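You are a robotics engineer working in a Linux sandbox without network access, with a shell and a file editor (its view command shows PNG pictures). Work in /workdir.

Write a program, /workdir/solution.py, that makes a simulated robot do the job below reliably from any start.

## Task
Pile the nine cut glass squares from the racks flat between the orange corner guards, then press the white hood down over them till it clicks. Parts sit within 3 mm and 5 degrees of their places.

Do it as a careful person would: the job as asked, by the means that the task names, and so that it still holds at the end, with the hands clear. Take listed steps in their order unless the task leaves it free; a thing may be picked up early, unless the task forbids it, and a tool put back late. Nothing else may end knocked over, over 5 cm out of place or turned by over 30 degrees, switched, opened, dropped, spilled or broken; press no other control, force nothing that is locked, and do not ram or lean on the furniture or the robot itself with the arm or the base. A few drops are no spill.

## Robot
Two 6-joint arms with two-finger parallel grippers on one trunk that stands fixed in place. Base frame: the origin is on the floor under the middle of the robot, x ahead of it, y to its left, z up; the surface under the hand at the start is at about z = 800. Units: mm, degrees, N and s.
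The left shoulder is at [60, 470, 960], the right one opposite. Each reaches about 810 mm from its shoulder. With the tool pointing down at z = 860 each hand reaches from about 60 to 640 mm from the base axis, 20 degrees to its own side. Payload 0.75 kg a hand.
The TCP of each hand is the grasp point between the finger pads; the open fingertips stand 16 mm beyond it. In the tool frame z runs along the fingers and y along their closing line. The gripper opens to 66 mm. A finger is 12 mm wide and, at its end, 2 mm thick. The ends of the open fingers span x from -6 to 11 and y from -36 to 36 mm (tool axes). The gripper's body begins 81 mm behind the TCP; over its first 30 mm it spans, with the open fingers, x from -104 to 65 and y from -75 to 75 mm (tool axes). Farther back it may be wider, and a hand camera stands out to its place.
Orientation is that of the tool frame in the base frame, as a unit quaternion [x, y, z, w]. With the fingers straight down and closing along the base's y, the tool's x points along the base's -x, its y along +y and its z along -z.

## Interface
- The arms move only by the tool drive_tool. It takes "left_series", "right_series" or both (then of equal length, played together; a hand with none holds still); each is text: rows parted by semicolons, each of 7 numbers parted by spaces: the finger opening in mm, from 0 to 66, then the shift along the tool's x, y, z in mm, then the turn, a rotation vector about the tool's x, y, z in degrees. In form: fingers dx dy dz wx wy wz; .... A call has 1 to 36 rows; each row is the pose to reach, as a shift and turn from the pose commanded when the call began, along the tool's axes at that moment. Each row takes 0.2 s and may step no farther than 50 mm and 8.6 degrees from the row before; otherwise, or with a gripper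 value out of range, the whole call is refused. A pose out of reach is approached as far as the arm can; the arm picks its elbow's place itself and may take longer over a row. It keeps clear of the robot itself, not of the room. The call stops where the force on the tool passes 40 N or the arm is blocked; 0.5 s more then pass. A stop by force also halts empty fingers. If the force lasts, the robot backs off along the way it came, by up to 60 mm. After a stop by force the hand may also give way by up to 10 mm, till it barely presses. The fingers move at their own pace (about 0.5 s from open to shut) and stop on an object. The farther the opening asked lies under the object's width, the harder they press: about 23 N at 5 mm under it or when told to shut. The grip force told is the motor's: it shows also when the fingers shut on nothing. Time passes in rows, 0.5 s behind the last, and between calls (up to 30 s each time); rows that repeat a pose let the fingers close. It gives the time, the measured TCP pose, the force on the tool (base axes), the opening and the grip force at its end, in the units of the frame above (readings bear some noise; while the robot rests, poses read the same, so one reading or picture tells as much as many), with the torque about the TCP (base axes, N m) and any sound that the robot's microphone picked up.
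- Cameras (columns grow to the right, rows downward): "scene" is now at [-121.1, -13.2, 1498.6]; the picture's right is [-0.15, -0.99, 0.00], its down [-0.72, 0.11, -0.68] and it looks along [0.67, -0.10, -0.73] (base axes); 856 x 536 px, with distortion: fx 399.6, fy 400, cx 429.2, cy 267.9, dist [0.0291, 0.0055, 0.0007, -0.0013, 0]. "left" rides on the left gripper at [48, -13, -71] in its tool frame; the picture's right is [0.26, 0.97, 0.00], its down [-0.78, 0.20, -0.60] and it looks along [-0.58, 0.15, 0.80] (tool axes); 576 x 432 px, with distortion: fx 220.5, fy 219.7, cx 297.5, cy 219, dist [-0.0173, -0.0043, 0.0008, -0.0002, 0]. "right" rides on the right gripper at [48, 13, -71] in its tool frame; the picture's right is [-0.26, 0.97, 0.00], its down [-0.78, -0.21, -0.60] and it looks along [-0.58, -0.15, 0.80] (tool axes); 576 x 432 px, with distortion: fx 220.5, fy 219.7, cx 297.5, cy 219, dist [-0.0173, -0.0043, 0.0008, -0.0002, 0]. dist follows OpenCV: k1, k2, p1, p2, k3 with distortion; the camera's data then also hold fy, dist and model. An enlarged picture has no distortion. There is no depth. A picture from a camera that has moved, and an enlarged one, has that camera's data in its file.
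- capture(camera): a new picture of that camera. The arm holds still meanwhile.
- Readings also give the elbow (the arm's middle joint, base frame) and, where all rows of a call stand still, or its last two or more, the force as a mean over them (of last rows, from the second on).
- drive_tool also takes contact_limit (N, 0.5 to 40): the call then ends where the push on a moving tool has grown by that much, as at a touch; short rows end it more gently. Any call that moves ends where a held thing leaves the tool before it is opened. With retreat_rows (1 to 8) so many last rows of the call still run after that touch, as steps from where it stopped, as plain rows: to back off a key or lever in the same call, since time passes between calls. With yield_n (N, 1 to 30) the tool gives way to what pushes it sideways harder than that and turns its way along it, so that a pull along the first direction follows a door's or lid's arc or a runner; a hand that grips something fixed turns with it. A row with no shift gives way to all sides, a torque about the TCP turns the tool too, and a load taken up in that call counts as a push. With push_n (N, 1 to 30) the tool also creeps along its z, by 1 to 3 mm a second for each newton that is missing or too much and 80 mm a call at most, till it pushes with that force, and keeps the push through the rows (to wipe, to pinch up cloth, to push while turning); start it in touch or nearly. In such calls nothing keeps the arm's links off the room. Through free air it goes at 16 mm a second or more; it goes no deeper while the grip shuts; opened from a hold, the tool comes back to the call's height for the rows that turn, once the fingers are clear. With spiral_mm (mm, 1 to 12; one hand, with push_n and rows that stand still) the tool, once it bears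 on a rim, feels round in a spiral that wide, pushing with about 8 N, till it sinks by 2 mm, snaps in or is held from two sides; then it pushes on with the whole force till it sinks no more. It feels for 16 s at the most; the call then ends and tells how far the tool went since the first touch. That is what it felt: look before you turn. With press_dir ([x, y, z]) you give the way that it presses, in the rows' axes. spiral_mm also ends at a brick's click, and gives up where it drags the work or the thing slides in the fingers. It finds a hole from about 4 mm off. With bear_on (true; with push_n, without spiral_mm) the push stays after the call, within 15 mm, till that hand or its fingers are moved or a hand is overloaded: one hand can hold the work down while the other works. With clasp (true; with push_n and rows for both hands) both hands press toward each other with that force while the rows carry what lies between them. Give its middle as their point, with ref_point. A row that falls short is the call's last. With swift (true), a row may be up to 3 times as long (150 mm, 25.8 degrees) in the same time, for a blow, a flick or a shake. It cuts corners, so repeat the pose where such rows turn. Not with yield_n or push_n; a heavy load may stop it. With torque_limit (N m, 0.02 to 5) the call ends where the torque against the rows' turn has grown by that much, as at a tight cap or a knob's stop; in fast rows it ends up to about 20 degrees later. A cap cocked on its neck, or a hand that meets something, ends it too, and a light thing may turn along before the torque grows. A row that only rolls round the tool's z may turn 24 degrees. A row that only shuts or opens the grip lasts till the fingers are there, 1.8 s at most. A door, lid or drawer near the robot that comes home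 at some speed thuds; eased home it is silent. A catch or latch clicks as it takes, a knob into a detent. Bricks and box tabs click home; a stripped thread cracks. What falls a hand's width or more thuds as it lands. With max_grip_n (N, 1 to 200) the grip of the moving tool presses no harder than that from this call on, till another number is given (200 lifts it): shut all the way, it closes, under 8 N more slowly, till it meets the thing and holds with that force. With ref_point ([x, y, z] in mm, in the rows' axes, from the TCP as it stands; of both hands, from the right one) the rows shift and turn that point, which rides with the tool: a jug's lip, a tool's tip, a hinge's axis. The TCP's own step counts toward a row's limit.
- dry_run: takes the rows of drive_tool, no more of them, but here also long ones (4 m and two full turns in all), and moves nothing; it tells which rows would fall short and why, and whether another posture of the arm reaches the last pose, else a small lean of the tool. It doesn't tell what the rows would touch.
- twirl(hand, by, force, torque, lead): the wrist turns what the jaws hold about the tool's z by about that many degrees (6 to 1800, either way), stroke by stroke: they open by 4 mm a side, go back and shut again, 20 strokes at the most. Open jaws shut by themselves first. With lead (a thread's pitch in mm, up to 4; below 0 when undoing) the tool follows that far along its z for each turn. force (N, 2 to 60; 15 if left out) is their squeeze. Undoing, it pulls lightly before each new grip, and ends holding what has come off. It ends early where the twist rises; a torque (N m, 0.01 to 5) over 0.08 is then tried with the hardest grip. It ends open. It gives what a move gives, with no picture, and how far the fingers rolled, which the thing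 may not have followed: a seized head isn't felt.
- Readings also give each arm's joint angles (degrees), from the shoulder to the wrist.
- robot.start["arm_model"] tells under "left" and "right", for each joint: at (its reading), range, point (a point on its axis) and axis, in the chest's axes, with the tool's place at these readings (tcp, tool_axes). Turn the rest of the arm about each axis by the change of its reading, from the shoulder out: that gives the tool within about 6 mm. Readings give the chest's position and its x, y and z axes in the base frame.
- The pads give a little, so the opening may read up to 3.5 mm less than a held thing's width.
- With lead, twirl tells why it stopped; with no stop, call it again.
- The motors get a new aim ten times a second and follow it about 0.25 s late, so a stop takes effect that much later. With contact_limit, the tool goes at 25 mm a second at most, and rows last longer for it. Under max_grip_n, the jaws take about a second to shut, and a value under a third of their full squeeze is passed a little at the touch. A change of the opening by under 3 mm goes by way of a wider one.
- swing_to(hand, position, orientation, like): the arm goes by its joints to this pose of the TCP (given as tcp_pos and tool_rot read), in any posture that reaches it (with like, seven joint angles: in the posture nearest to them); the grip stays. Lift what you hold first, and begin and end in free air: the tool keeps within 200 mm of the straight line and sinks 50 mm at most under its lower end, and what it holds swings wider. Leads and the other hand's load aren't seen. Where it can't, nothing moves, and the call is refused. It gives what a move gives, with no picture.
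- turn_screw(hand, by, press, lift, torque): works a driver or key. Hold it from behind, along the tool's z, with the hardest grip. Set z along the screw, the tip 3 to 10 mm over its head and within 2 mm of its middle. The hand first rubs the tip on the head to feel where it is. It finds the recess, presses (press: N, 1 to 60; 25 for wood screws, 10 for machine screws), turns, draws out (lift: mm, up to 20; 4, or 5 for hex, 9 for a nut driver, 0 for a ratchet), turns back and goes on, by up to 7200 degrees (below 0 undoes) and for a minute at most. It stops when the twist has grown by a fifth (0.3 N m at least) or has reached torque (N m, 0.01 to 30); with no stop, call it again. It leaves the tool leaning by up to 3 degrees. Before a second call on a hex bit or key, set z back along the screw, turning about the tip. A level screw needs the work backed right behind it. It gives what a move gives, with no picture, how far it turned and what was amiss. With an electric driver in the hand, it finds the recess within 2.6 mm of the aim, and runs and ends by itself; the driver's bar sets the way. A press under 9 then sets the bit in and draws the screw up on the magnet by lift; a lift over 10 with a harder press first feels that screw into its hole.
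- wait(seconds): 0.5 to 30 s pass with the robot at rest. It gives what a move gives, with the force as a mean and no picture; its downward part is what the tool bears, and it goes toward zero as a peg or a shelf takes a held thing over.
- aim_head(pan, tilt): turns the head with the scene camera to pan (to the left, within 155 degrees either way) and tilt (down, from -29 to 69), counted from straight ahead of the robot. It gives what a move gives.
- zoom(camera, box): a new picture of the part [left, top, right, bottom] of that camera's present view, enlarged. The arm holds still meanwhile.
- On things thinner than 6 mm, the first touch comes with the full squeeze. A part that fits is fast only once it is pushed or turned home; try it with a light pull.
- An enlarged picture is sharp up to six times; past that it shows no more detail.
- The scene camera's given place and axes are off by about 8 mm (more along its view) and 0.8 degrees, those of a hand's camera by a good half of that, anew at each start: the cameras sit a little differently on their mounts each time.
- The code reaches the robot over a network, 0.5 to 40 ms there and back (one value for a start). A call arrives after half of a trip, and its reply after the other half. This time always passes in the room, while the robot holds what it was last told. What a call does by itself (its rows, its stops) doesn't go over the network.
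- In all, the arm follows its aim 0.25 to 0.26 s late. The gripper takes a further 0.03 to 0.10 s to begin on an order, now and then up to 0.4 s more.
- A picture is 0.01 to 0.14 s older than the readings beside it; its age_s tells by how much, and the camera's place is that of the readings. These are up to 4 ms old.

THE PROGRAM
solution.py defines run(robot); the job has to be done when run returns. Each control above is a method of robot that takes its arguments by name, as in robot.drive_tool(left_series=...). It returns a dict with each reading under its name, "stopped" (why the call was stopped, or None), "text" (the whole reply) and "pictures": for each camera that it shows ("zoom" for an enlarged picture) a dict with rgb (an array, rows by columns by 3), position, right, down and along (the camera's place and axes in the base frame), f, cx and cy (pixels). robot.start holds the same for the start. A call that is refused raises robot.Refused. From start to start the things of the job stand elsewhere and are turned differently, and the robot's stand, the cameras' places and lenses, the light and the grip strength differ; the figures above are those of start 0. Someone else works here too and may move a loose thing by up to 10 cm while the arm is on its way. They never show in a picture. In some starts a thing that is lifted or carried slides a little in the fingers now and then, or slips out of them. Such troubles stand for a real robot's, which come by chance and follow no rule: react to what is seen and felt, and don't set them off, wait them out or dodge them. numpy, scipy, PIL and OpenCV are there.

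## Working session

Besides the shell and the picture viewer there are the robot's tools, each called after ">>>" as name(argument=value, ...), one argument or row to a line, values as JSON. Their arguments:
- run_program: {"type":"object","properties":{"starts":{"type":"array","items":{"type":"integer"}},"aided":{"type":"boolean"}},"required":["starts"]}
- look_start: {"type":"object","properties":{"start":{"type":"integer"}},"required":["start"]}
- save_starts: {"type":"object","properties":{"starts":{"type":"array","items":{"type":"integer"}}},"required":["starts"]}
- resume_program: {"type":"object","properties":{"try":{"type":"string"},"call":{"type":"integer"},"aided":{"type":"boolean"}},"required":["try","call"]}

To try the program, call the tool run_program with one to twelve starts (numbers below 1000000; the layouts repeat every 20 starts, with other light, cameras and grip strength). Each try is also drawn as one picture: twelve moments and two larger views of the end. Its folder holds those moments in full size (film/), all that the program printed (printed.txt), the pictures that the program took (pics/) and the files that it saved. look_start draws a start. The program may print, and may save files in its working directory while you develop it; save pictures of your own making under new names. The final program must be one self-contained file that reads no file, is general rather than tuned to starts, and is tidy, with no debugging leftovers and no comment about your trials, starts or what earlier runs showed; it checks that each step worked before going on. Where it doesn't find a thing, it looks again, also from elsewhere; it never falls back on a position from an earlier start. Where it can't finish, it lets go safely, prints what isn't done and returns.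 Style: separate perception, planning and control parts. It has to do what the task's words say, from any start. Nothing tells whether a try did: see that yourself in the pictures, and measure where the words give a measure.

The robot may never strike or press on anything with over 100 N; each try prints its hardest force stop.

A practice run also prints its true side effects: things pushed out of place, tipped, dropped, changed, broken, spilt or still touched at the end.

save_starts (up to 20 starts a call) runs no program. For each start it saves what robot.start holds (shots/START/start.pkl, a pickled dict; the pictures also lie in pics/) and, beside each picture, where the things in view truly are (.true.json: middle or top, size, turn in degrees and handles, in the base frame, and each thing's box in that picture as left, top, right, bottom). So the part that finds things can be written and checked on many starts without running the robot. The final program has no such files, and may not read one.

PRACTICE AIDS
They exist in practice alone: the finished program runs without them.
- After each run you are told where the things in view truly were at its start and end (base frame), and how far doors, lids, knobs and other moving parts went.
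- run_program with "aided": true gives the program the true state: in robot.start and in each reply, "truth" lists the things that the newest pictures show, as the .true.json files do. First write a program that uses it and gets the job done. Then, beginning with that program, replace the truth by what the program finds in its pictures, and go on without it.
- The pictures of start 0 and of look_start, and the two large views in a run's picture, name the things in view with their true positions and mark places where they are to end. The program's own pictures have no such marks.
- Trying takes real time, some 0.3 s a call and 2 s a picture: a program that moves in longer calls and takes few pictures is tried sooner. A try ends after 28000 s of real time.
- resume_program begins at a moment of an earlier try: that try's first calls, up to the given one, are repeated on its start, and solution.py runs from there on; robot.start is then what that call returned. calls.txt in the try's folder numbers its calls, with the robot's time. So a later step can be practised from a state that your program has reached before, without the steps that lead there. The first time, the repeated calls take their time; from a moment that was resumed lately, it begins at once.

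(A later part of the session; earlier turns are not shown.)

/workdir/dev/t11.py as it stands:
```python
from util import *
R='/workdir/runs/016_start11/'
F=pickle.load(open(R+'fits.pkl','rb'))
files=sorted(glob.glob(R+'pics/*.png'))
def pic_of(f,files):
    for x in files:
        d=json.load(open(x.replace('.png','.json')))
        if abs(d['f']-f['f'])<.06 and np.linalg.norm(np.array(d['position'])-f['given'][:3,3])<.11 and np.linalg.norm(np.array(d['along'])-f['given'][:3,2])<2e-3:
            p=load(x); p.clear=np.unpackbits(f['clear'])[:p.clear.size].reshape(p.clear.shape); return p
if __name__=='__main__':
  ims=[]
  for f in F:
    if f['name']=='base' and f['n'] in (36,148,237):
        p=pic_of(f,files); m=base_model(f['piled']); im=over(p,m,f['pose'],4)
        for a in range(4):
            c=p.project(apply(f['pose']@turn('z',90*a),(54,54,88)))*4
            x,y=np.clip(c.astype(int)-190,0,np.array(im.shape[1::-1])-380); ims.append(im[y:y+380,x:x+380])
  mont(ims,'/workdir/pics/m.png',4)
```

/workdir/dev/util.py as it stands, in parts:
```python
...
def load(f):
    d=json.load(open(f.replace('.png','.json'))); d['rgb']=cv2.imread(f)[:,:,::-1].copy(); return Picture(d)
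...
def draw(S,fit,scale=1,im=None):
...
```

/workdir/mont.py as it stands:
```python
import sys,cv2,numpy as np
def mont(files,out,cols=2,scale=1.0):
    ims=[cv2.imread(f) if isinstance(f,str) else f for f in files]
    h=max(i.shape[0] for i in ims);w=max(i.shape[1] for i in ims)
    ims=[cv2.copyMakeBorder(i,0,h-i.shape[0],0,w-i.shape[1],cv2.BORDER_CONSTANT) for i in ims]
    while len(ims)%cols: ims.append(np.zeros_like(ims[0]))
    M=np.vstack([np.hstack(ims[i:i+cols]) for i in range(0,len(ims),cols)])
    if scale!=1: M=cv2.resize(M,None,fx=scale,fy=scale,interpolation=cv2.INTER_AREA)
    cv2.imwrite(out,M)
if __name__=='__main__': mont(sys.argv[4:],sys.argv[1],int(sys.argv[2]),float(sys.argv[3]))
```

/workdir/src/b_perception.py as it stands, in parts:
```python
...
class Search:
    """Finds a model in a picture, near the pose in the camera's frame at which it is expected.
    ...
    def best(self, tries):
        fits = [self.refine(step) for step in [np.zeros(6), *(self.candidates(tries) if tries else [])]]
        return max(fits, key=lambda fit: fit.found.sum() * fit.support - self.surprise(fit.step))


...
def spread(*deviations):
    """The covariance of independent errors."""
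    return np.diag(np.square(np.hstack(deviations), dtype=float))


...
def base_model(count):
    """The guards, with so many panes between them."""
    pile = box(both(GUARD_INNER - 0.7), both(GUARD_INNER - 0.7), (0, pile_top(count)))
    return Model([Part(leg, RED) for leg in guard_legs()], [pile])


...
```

View /workdir/pics/m.png

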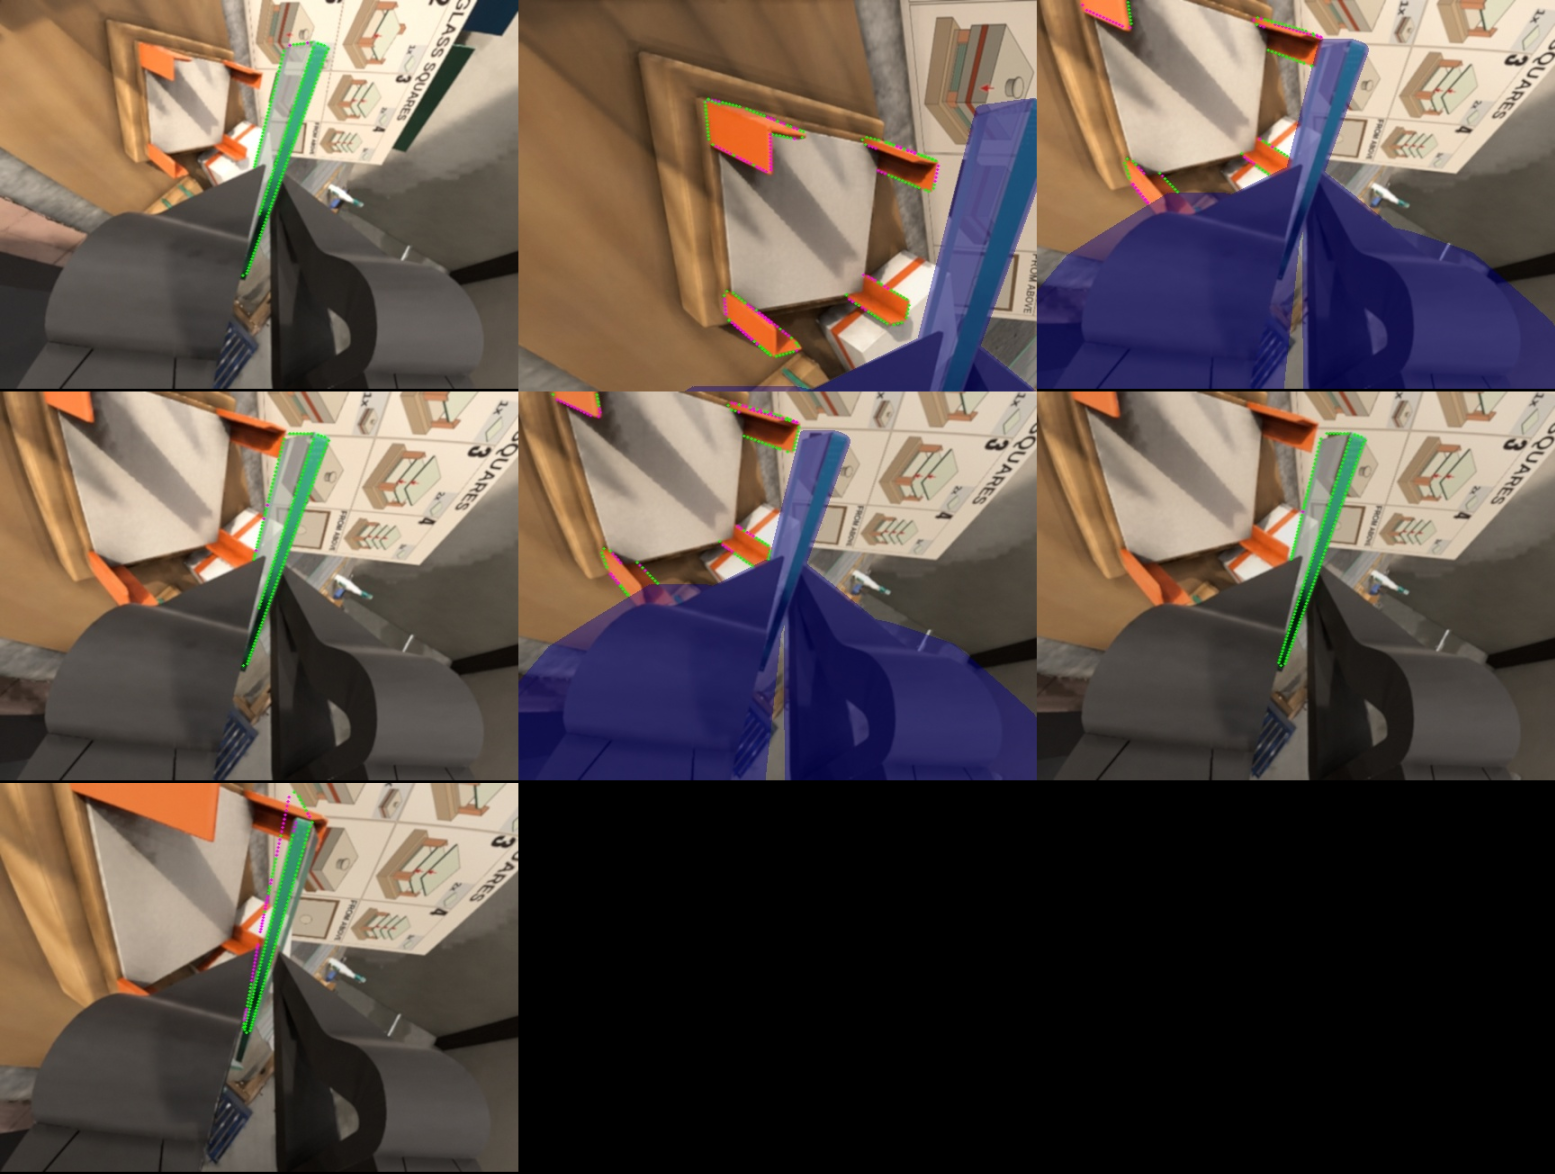

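```bash
cd /workdir/dev; cat > refit.py <<'E'
from t11 import *
R='/workdir/runs/%s/'%sys.argv[1]; F=pickle.load(open(R+'fits.pkl','rb')); files=sorted(glob.glob(R+'pics/*.png')); ims=[]
for f in F:
    if f['name']=='base' and (len(sys.argv)<3 or str(f['n']) in sys.argv[2:]):
        p=pic_of(f,files); S=Search(p,base_model(f['piled']),f['pose'],spread(5,5,5,2,2,2)); g=S.best(3)
        print(f['n'],'f %.0f'%f['f'],'sup %.2f -> %.2f/%d'%(f['support'],g.support,g.sought.sum()),g.step.round(1),np.sqrt(np.diag(g.doubt)).round(1)); ims.append(draw(S,g)[:432,:576])
mont(ims[:6],'/workdir/pics/m.png',3,.9)
E
python3 refit.py 018_start2; python3 refit.py 018_start8 | head -30; python3 refit.py 018_start2 21 28 35 >/dev/null; cd ..; ls runs/018_start2/film; python3 -c "
import cv2,glob
a=cv2.imread(sorted(glob.glob('runs/018_start2/film/*'))[-1]); print(a.shape); m=cv2.imread('pics/m.png'); c=cv2.resize(a[200:400,330:630],None,fx=3,fy=3)
from mont import mont; mont([m,c],'pics/m.png',1)"
```

```text
8 f 1314 sup 0.89 -> 0.89/205 [ 0.1 -0.   0.1 -0.1  1.3  0. ] [1.2 0.5 1.5 0.4 0.4 0.2]
21 f 404 sup 0.59 -> 0.65/255 [-0.1 -0.   0.4 -0.7  1.1 -0.3] [0.4 0.2 0.6 0.3 0.3 0.1]
28 f 220 sup 0.54 -> 0.71/122 [-0.8 -0.7  2.3  0.1  1.1  0.8] [0.4 0.2 1.6 0.6 0.6 0.2]
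35 f 220 sup 0.58 -> 0.73/137 [-0.4 -0.1  1.   0.1  0.9  0.4] [0.3 0.2 0.9 0.6 0.5 0.2]
8 f 1179 sup 0.89 -> 0.89/185 [ 0.2  0.1 -0.4 -0.2 -0.  -0. ] [1.  0.4 1.4 0.4 0.5 0.2]
21 f 442 sup 0.81 -> 0.82/152 [-0.   0.   0.2 -0.3 -0.4 -0.1] [0.2 0.2 0.6 0.5 0.5 0.2]
29 f 220 sup 0.57 -> 0.71/66 [-2.1  0.4 -1.6  0.6 -0.3 -0.4] [0.4 0.4 3.1 1.1 1.  0.3]
32 f 220 sup 0.48 -> 0.77/71 [-1.   0.6 -1.5  0.6 -0.1 -0.5] [0.4 0.4 3.  1.  1.  0.3]
40 f 1508 sup 0.85 -> 0.89/248 [ 0.6  0.2 -0.5 -0.4  1.2 -0.1] [0.7 0.3 1.  0.3 0.3 0.1]
50 f 436 sup 0.83 -> 0.81/207 [-0.   0.1 -0.2  0.2  0.2 -0. ] [0.1 0.1 0.6 0.4 0.3 0.1]
53 f 220 sup 0.53 -> 0.81/64 [-0.5  0.5 -1.9 -0.2 -1.  -0.4] [0.3 0.4 3.2 1.  0.7 0.3]
61 f 1515 sup 0.88 -> 0.89/246 [ 0.4  0.1 -0.2 -0.4  1.2 -0. ] [0.7 0.2 1.  0.3 0.3 0.1]
71 f 442 sup 0.82 -> 0.83/213 [-0.   0.1  0.2  0.4  0.2 -0. ] [0.1 0.1 0.6 0.4 0.3 0.1]
76 f 220 sup 0.68 -> 0.82/65 [-1.6  0.3 -2.3  0.2 -1.2 -0.5] [0.3 0.4 3.2 1.  0.7 0.3]
84 f 1515 sup 0.88 -> 0.90/243 [ 0.3  0.1 -0.  -0.4  1.2 -0. ] [0.7 0.2 1.  0.3 0.3 0.1]
96 f 442 sup 0.84 -> 0.84/209 [-0.   0.1  0.1  0.3  0.  -0. ] [0.1 0.1 0.6 0.4 0.3 0.1]
104 f 220 sup 0.70 -> 0.84/57 [-0.4  0.2 -1.   0.  -0.  -0.3] [0.4 0.4 3.  0.9 1.2 0.3]
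112 f 1515 sup 0.85 -> 0.89/238 [ 0.1  0.1 -0.1 -0.3  1.2 -0. ] [0.7 0.3 1.  0.3 0.3 0.1]
122 f 438 sup 0.81 -> 0.81/200 [-0.   0.1  0.4  0.2 -0.  -0. ] [0.1 0.1 0.6 0.4 0.3 0.1]
130 f 220 sup 0.75 -> 0.77/56 [-0.1  0.2  0.1  0.1 -0.4 -0.2] [0.4 0.4 3.3 1.  1.3 0.3]
138 f 1515 sup 0.86 -> 0.89/234 [ 0.2  0.1  0.1 -0.3  1.2 -0. ] [0.7 0.3 1.  0.3 0.3 0.1]
149 f 437 sup 0.71 -> 0.73/129 [-0.1  0.1  0.   0.3  0.2 -0. ] [0.2 0.3 0.7 0.9 0.5 0.1]
152 f 220 sup 0.65 -> 0.89/27 [ 1.3 -0.1 -1.  -0.2 -0.2  0.3] [0.8 1.2 2.1 1.7 1.7 0.9]
160 f 1515 sup 0.80 -> 0.89/227 [-0.1  0.   0.1 -0.3  1.2  0. ] [0.7 0.3 1.  0.3 0.3 0.1]
173 f 436 sup 0.60 -> 0.79/89 [-0.4 -1.2 -6.4 -0.1  0.1  0.3] [0.3 0.3 1.  1.3 0.8 0.2]
178 f 220 sup 0.64 -> 0.77/53 [-0.  -0.9 -4.4 -0.1 -0.4  0.3] [0.5 0.5 1.7 1.9 1.2 0.4]
186 f 1518 sup 0.79 -> 0.82/221 [ 0.2  0.1 -0.1 -0.3  1.2 -0.1] [0.7 0.3 1.1 0.3 0.3 0.1]
196 f 436 sup 0.63 -> 0.84/83 [ 0.2 -0.7 -4.7 -0.6 -1.3  0.3] [0.3 0.3 1.  1.1 0.9 0.2]
198 f 220 sup 0.67 -> 0.83/53 [ 0.3 -0.3 -1.9 -0.  -1.   0.3] [0.4 0.5 1.6 1.9 0.9 0.3]
206 f 1518 sup 0.75 -> 0.83/215 [ 0.1 -0.  -0.1 -0.2  1.1 -0. ] [0.7 0.3 1.1 0.3 0.3 0.1]
216 f 438 sup 0.73 -> 0.85/79 [ 0.1 -0.7 -4.6 -0.3 -1.2  0.2] [0.3 0.3 1.  1.1 0.9 0.2]
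218 f 220 sup 0.67 -> 0.84/50 [-0.1 -0.3 -2.8 -0.1 -0.3  0.3] [0.4 0.5 1.7 1.9 0.9 0.3]
226 f 1515 sup 0.81 -> 0.89/209 [-0.1 -0.1  0.3 -0.3  1.2  0.1] [0.7 0.3 1.  0.3 0.3 0.1]
229 f 317 sup 0.68 -> 0.77/87 [-0.1 -0.3 -0.9  0.8 -0.3  0.1] [0.3 0.3 0.7 0.9 0.9 0.2]
00_0s.png
01_5s.png
02_7s.png
03_13s.png
04_23s.png
05_30s.png
06_46s.png
07_52s.png
08_57s.png
09_64s.png
10_69s.png
11_69s.png
(400, 640, 3)
```

View /workdir/pics/m.png

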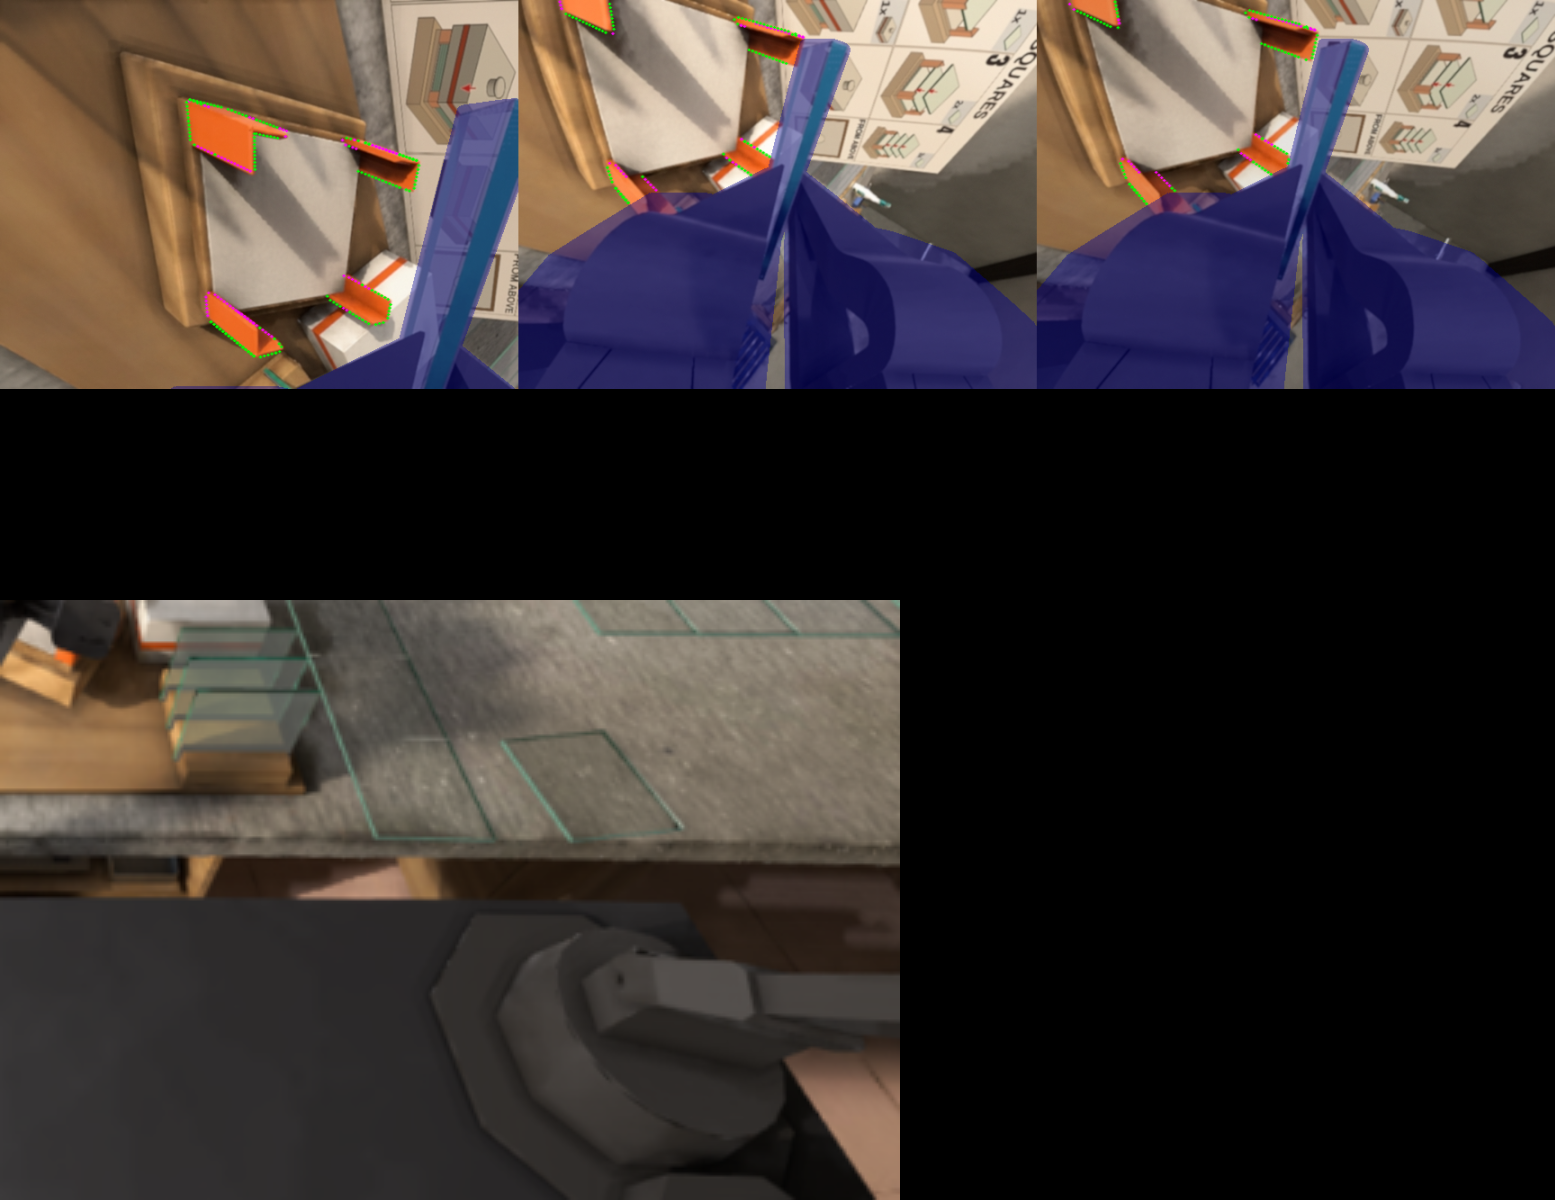

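```bash
cd /workdir/runs/018_start8 && sed -n '5,200p' log.txt | grep -v -e grip -e ' pane ' | sed 's/prior.*//' | cut -c1-125 | sed -n '1,32p;88,175p'
```

```text
7 rack [-16.7 -2.0 19.3 -0.2 -0.9 -0.2] sup 0.92/406 z2 4 
8 base [1.5 0.5 -2.0 -0.1 -0.2 0.0] sup 0.89/186 z2 0 
9 hood [-0.7 0.3 0.9 0.0 0.2 -0.0] sup 0.88/433 z2 1 
9 PICK 0 left ((-90.0, 200.0), 0, 0, 0) 2.7s
11 rack [-23.9 0.7 -9.8 -5.1 7.1 0.4] sup 0.99/396 z2 19 
13 rack [1.6 -0.2 2.0 -0.9 0.1 -0.1] sup 1.00/430 z2 6 
15 settle 1 moves, miss 1.0
16 settle 1 moves, miss 1.0
18 LAY Lay(side=0, flip=0, tilt=60)
20 held change [-1.7 0.0 -0.2 -0.5 -0.1 0.0] in base [27.4 -48.3 180.5 27.6 60.7 180.3]
21 base [7.5 28.9 2.0 1.7 -0.1 -0.1] sup 0.81/154 z2 14 
28 settle 6 moves, miss 2.0
29 held change [0.0 0.2 0.4 0.6 0.1 -0.1] in base [49.2 -54.2 102.4 48.8 54.8 102.8]
29 base [-0.1 0.8 -0.2 -0.0 0.0 -0.0] sup 0.57/61 z2 1 
31 settle 2 moves, miss 1.1
32 held change [0.0 0.1 0.8 0.1 0.0 -0.0] in base [50.3 -55.2 107.8 50.5 53.8 107.8]
32 base [-0.9 0.7 -0.2 -0.0 -0.1 0.1] sup 0.48/69 z2 1 
33 contact move, off [-1.4 0.6 6.5] 0.3 deg
34 held change [-0.1 -0.1 4.8 1.2 0.4 0.3] in base [52.7 -53.7 47.3 52.6 55.2 48.2]
36 contact move, off [-1.3 0.5 1.1] 0.2 deg
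37 contact move, off [0.7 -0.9 5.3] 0.7 deg
40 base [0.3 -0.3 -0.8 -0.1 -0.0 0.1] sup 0.85/245 z2 1 
40 pile [-0.1 0.5 1.3 0.2 0.1 0.1] sup 1.00/81 z2 1 
40 PICK 1 left ((-54.0, 200.0), 0, 0, 0) 2.8s
42 rack [0.3 -0.1 -0.2 -0.2 -0.1 -0.0] sup 0.99/381 z2 0 
44 settle 1 moves, miss 1.6
45 settle 1 moves, miss 1.2
47 LAY Lay(side=0, flip=0, tilt=60)
49 held change [-1.4 0.1 1.0 -0.1 -0.1 -0.1] in base [27.0 -45.4 179.3 27.3 63.6 179.8]
50 base [-0.3 0.5 -0.6 0.2 0.2 -0.2] sup 0.83/206 z2 1 
52 settle 1 moves, miss 0.5
53 held change [-0.0 0.0 0.3 0.2 0.1 0.0] in base [49.6 -54.5 105.8 49.4 54.5 106.2]
138 pile [0.3 -0.6 1.6 -0.0 -0.4 -0.0] sup 0.99/88 z2 1 
138 PICK 5 left ((90.0, 200.0), 180, 15, 0) 2.6s
141 rack [1.9 0.2 0.0 -0.2 -0.3 0.0] sup 0.99/105 z2 4 
143 settle 1 moves, miss 0.9
144 settle 1 moves, miss 0.8
146 LAY Lay(side=0, flip=180, tilt=60)
148 held change [1.0 0.5 4.0 -0.2 0.5 0.0] in base [56.6 109.5 180.5 56.1 0.5 180.4]
149 base [-1.9 1.8 -1.4 0.3 0.4 0.1] sup 0.71/128 z2 3 
151 settle 1 moves, miss 1.1
152 held change [0.0 0.1 0.1 0.2 0.5 -0.1] in base [50.1 53.4 105.0 49.9 -55.6 105.7]
152 base [0.1 0.0 0.0 -0.0 -0.0 -0.0] sup 0.65/23 z2 0 
153 contact move, off [-0.5 0.0 1.4] 0.2 deg
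154 held change [0.0 -0.0 -0.1 0.1 0.0 0.0] in base [52.8 54.0 72.5 52.7 -55.0 72.9]
156 contact move, off [-0.9 -1.1 0.6] 0.2 deg
157 contact move, off [1.3 -0.7 2.0] 0.3 deg
160 base [0.7 0.0 -0.1 -0.1 0.1 -0.0] sup 0.80/223 z2 0 
160 pile [-0.0 0.5 2.0 0.2 -0.1 0.0] sup 0.99/89 z2 1 
160 PICK 6 right ((-116.0, -200.0), 0, 0, 0) 1.2s
163 rack [-5.1 -10.5 -1.2 -1.2 0.6 -1.4] sup 1.00/192 z2 1 
165 rack [0.2 -1.2 -0.9 0.4 -0.0 -0.1] sup 0.99/252 z2 1 
167 settle 1 moves, miss 0.3
168 settle 1 moves, miss 1.1
170 LAY Lay(side=90, flip=0, tilt=66)
172 held change [-2.3 -2.6 10.7 -1.3 -0.1 -0.2] in base [68.3 -67.8 178.7 67.8 41.2 178.9]
173 base [-1.9 4.6 -0.7 0.6 0.1 0.1] sup 0.60/91 z2 7 
177 settle 3 moves, miss 0.6
178 held change [0.2 -0.1 -0.0 0.3 0.3 0.3] in base [48.8 -53.9 105.3 49.0 55.1 106.0]
178 base [0.1 0.3 -0.2 -0.0 0.0 0.0] sup 0.64/53 z2 0 
179 contact move, off [-0.0 0.5 1.5] 0.1 deg
180 held change [0.2 -0.1 0.2 0.0 -0.1 0.1] in base [53.5 -54.3 77.3 53.8 54.7 77.3]
182 contact move, off [1.0 -0.2 2.0] 0.3 deg
183 contact move, off [0.3 0.8 -1.3] 0.1 deg
186 base [0.1 -0.2 -0.3 -0.1 0.0 -0.1] sup 0.79/217 z2 0 
186 pile [-0.3 1.1 1.7 0.1 0.2 0.1] sup 0.99/91 z2 3 
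186 PICK 7 right ((-80.0, -200.0), 0, 0, 0) 1.3s
188 rack [0.5 -0.4 0.2 0.0 -0.0 0.0] sup 0.98/177 z2 1 
190 settle 1 moves, miss 0.8
191 settle 1 moves, miss 1.1
193 LAY Lay(side=90, flip=0, tilt=60)
195 held change [-2.9 -2.7 10.3 -1.1 0.1 0.0] in base [54.5 -69.3 184.8 54.6 39.7 185.2]
196 base [-0.4 1.1 -0.6 0.0 0.1 0.2] sup 0.63/87 z2 2 
197 settle 0 moves, miss 0.8
198 held change [0.4 -0.1 0.1 0.2 -0.3 0.1] in base [49.3 -54.2 106.0 49.7 54.8 105.4]
198 base [0.0 -0.1 -0.4 -0.1 0.0 0.0] sup 0.67/52 z2 0 
199 contact move, off [0.9 0.6 -0.6] 0.2 deg
200 held change [0.1 -0.2 0.8 -0.1 -0.1 0.0] in base [54.2 -55.2 79.9 54.5 53.8 79.8]
202 contact move, off [0.7 -0.5 0.9] 0.1 deg
203 contact move, off [1.1 0.0 -1.7] 0.3 deg
206 base [0.2 -0.1 -0.3 -0.1 0.1 -0.1] sup 0.75/209 z2 0 
206 pile [-0.4 1.2 0.7 0.1 0.3 0.1] sup 0.99/93 z2 4 
206 PICK 8 right ((-44.0, -200.0), 0, 0, 0) 1.5s
208 rack [0.4 -0.3 -0.1 0.0 -0.0 -0.0] sup 0.99/90 z2 0 
210 settle 1 moves, miss 0.8
211 settle 1 moves, miss 0.6
213 LAY Lay(side=90, flip=0, tilt=60)
```

```bash
cd /workdir/runs/018_start8 && head -4 log.txt; grep -e '^17[238] ' -e '^19[56] ' log.txt; tail -45 log.txt | grep -v -e ' pane ' -e grip | cut -c1-140; cd /workdir; R=runs/018_start8; python3 mont.py pics/m.png 2 1.3 $R/o004_finger.jpg $R/o172_pane.jpg $R/o173_base.jpg $R/o178_pane.jpg
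```

```text
0 finger [0.5 -2.1 -4.6 -0.2 0.1 0.3] sup 0.99/168 z2 2 prior [4.4 4.1 4.7 0.5 0.5 0.5] 0.6s
2 finger [0.0 0.0 -0.1 -0.1 0.0 0.0] sup 0.99/168 z2 0 prior [0.5 0.5 0.7 0.4 0.4 0.3] 0.1s
2 finger [-3.0 -3.0 -0.3 -0.1 -0.3 0.2] sup 0.87/146 z2 2 prior [4.4 4.1 4.7 0.5 0.5 0.5] 0.4s
4 finger [-0.0 0.0 0.1 -0.0 -0.1 0.0] sup 0.89/146 z2 0 prior [0.5 0.5 0.8 0.4 0.4 0.4] 0.1s
172 pane [-2.4 -0.3 2.9 -0.5 -0.0 -0.4] sup 0.79/139 z2 2 prior [4.0 0.5 4.0 0.7 3.0 0.7] 0.2s
172 pane [-2.3 -2.0 10.7 -1.3 -0.1 -0.2] sup 0.90/131 z2 2 prior [13.9 1.7 13.9 2.4 10.4 2.4] 1.2s
172 held change [-2.3 -2.6 10.7 -1.3 -0.1 -0.2] in base [68.3 -67.8 178.7 67.8 41.2 178.9]
173 base [-1.9 4.6 -0.7 0.6 0.1 0.1] sup 0.60/91 z2 7 prior [4.3 2.2 2.0 0.6 0.6 0.5] 0.1s
178 pane [0.3 -0.3 -0.0 0.3 0.3 0.3] sup 0.86/127 z2 1 prior [4.0 0.5 4.0 0.7 3.0 0.7] 0.2s
178 held change [0.2 -0.1 -0.0 0.3 0.3 0.3] in base [48.8 -53.9 105.3 49.0 55.1 106.0]
178 base [0.1 0.3 -0.2 -0.0 0.0 0.0] sup 0.64/53 z2 0 prior [0.9 0.9 1.4 0.4 0.4 0.3] 0.1s
195 pane [-2.9 -0.3 2.3 -0.3 0.1 -0.2] sup 0.75/139 z2 2 prior [4.0 0.5 4.0 0.7 3.0 0.7] 0.2s
195 pane [-2.9 -2.2 10.3 -1.1 0.1 0.0] sup 0.88/130 z2 2 prior [13.9 1.7 13.9 2.4 10.4 2.4] 1.1s
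195 held change [-2.9 -2.7 10.3 -1.1 0.1 0.0] in base [54.5 -69.3 184.8 54.6 39.7 185.2]
196 base [-0.4 1.1 -0.6 0.0 0.1 0.2] sup 0.63/87 z2 2 prior [1.3 1.1 1.4 0.4 0.4 0.4] 0.1s
217 settle 0 moves, miss 1.1
218 held change [0.4 -0.2 0.5 0.1 -0.3 0.1] in base [48.7 -54.4 105.4 49.2 54.6 105.2]
218 base [-0.0 -0.2 -0.4 -0.0 -0.0 0.1] sup 0.67/52 z2 0 prior [0.9 0.9 1.3 0.4 0.4 0.3] 0.1s
219 contact move, off [-0.3 -0.6 -0.5] 0.1 deg
220 held change [0.0 -0.2 0.6 -0.0 0.0 0.1] in base [52.9 -54.2 85.1 52.7 54.8 85.1]
222 contact move, off [-0.2 -1.6 -0.1] 0.1 deg
223 contact move, off [-0.4 0.0 -2.0] 0.1 deg
226 base [-0.1 -0.2 -0.3 -0.1 0.0 -0.1] sup 0.81/203 z2 0 prior [1.7 1.6 0.8 0.3 0.3 0.8] 0.2s
226 pile [-0.2 0.8 1.9 -0.0 0.2 -0.1] sup 0.99/94 z2 2 prior [0.7 0.7 3.0 1.0 1.0 0.5] 0.2s
226 COVER None
226 COVER (np.float64(10.97699223490162), Cover(yaw=315, tilt=15, side=0))
229 base [-0.7 -1.3 -2.5 -0.2 -0.1 0.1] sup 0.68/88 z2 4 prior [1.2 1.1 1.5 0.4 0.4 0.4] 0.1s
231 hood [3.5 2.0 1.3 -0.0 -0.0 0.0] sup 1.00/148 z2 9 prior [1.3 1.4 1.1 0.5 0.4 0.4] 0.1s
232 settle 1 moves, miss 0.8
233 hood [0.9 0.2 -0.2 0.0 0.0 0.0] sup 1.00/170 z2 2 prior [0.8 0.8 1.0 0.4 0.4 0.3] 0.2s
234 settle 1 moves, miss 0.8
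237 hood [-0.7 0.4 -0.2 0.1 0.0 0.0] sup 1.00/177 z2 0 prior [3.0 3.0 3.0 3.0 3.0 2.0] 0.2s
237 held change [-0.7 0.5 -0.2 0.1 0.0 0.0] in base [167.5 -122.4 123.3]
239 base [0.5 0.4 0.3 -0.1 0.1 -0.0] sup 0.77/150 z2 1 prior [0.8 0.7 0.8 0.3 0.3 0.3] 0.2s
242 settle 3 moves, miss 1.0
243 hood [-0.1 -0.1 0.1 -0.2 0.1 -0.0] sup 0.99/178 z2 0 prior [3.0 3.0 3.0 3.0 3.0 2.0] 0.3s
243 held change [-0.2 -0.2 0.1 -0.2 0.1 -0.0] in base [0.1 0.6 105.0]
243 base [0.0 0.0 0.0 0.0 0.0 0.0] sup 0.00/0 z2 0 prior [1.0 0.9 1.0 0.4 0.4 0.3] 0.1s
244 contact move, off [0.7 0.1 6.5] 0.7 deg
245 contact move, off [0.1 0.2 3.9] 0.2 deg
246 contact move, off [1.0 0.4 3.9] 0.5 deg
247 drive_tool heard snap
247 contact move, off [0.5 0.4 9.1] 0.8 deg
248 contact move, off [-0.1 0.0 -0.0] 0.2 deg
250 contact move, off [0.2 -1.0 -3.4] 0.7 deg
252 hood [-2.4 -0.6 4.3 0.1 0.3 0.1] sup 0.97/538 z2 4 prior [2.0 2.0 3.0 1.0 1.0 1.0] 0.7s
level [810.2]
('scene', 'mount') [3.7 -2.4 14.9 -0.7 -1.0 -0.3]
('left', 'mount') [1.7 -2.0 4.6 0.0 0.2 -0.3]
('left', 'joints') [2.8 0.7 -0.7 -9.1 -0.2 4.3]
('right', 'mount') [3.0 -2.5 -2.1 0.5 -0.6 -0.4]
('right', 'joints') [0.6 0.3 -1.1 -0.5 -0.4 -0.9]
board [393.5 -7.3 -0.8]
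base [353.5 -31.4 -21.4]
hood [465.8 -206.1 -0.6]
```

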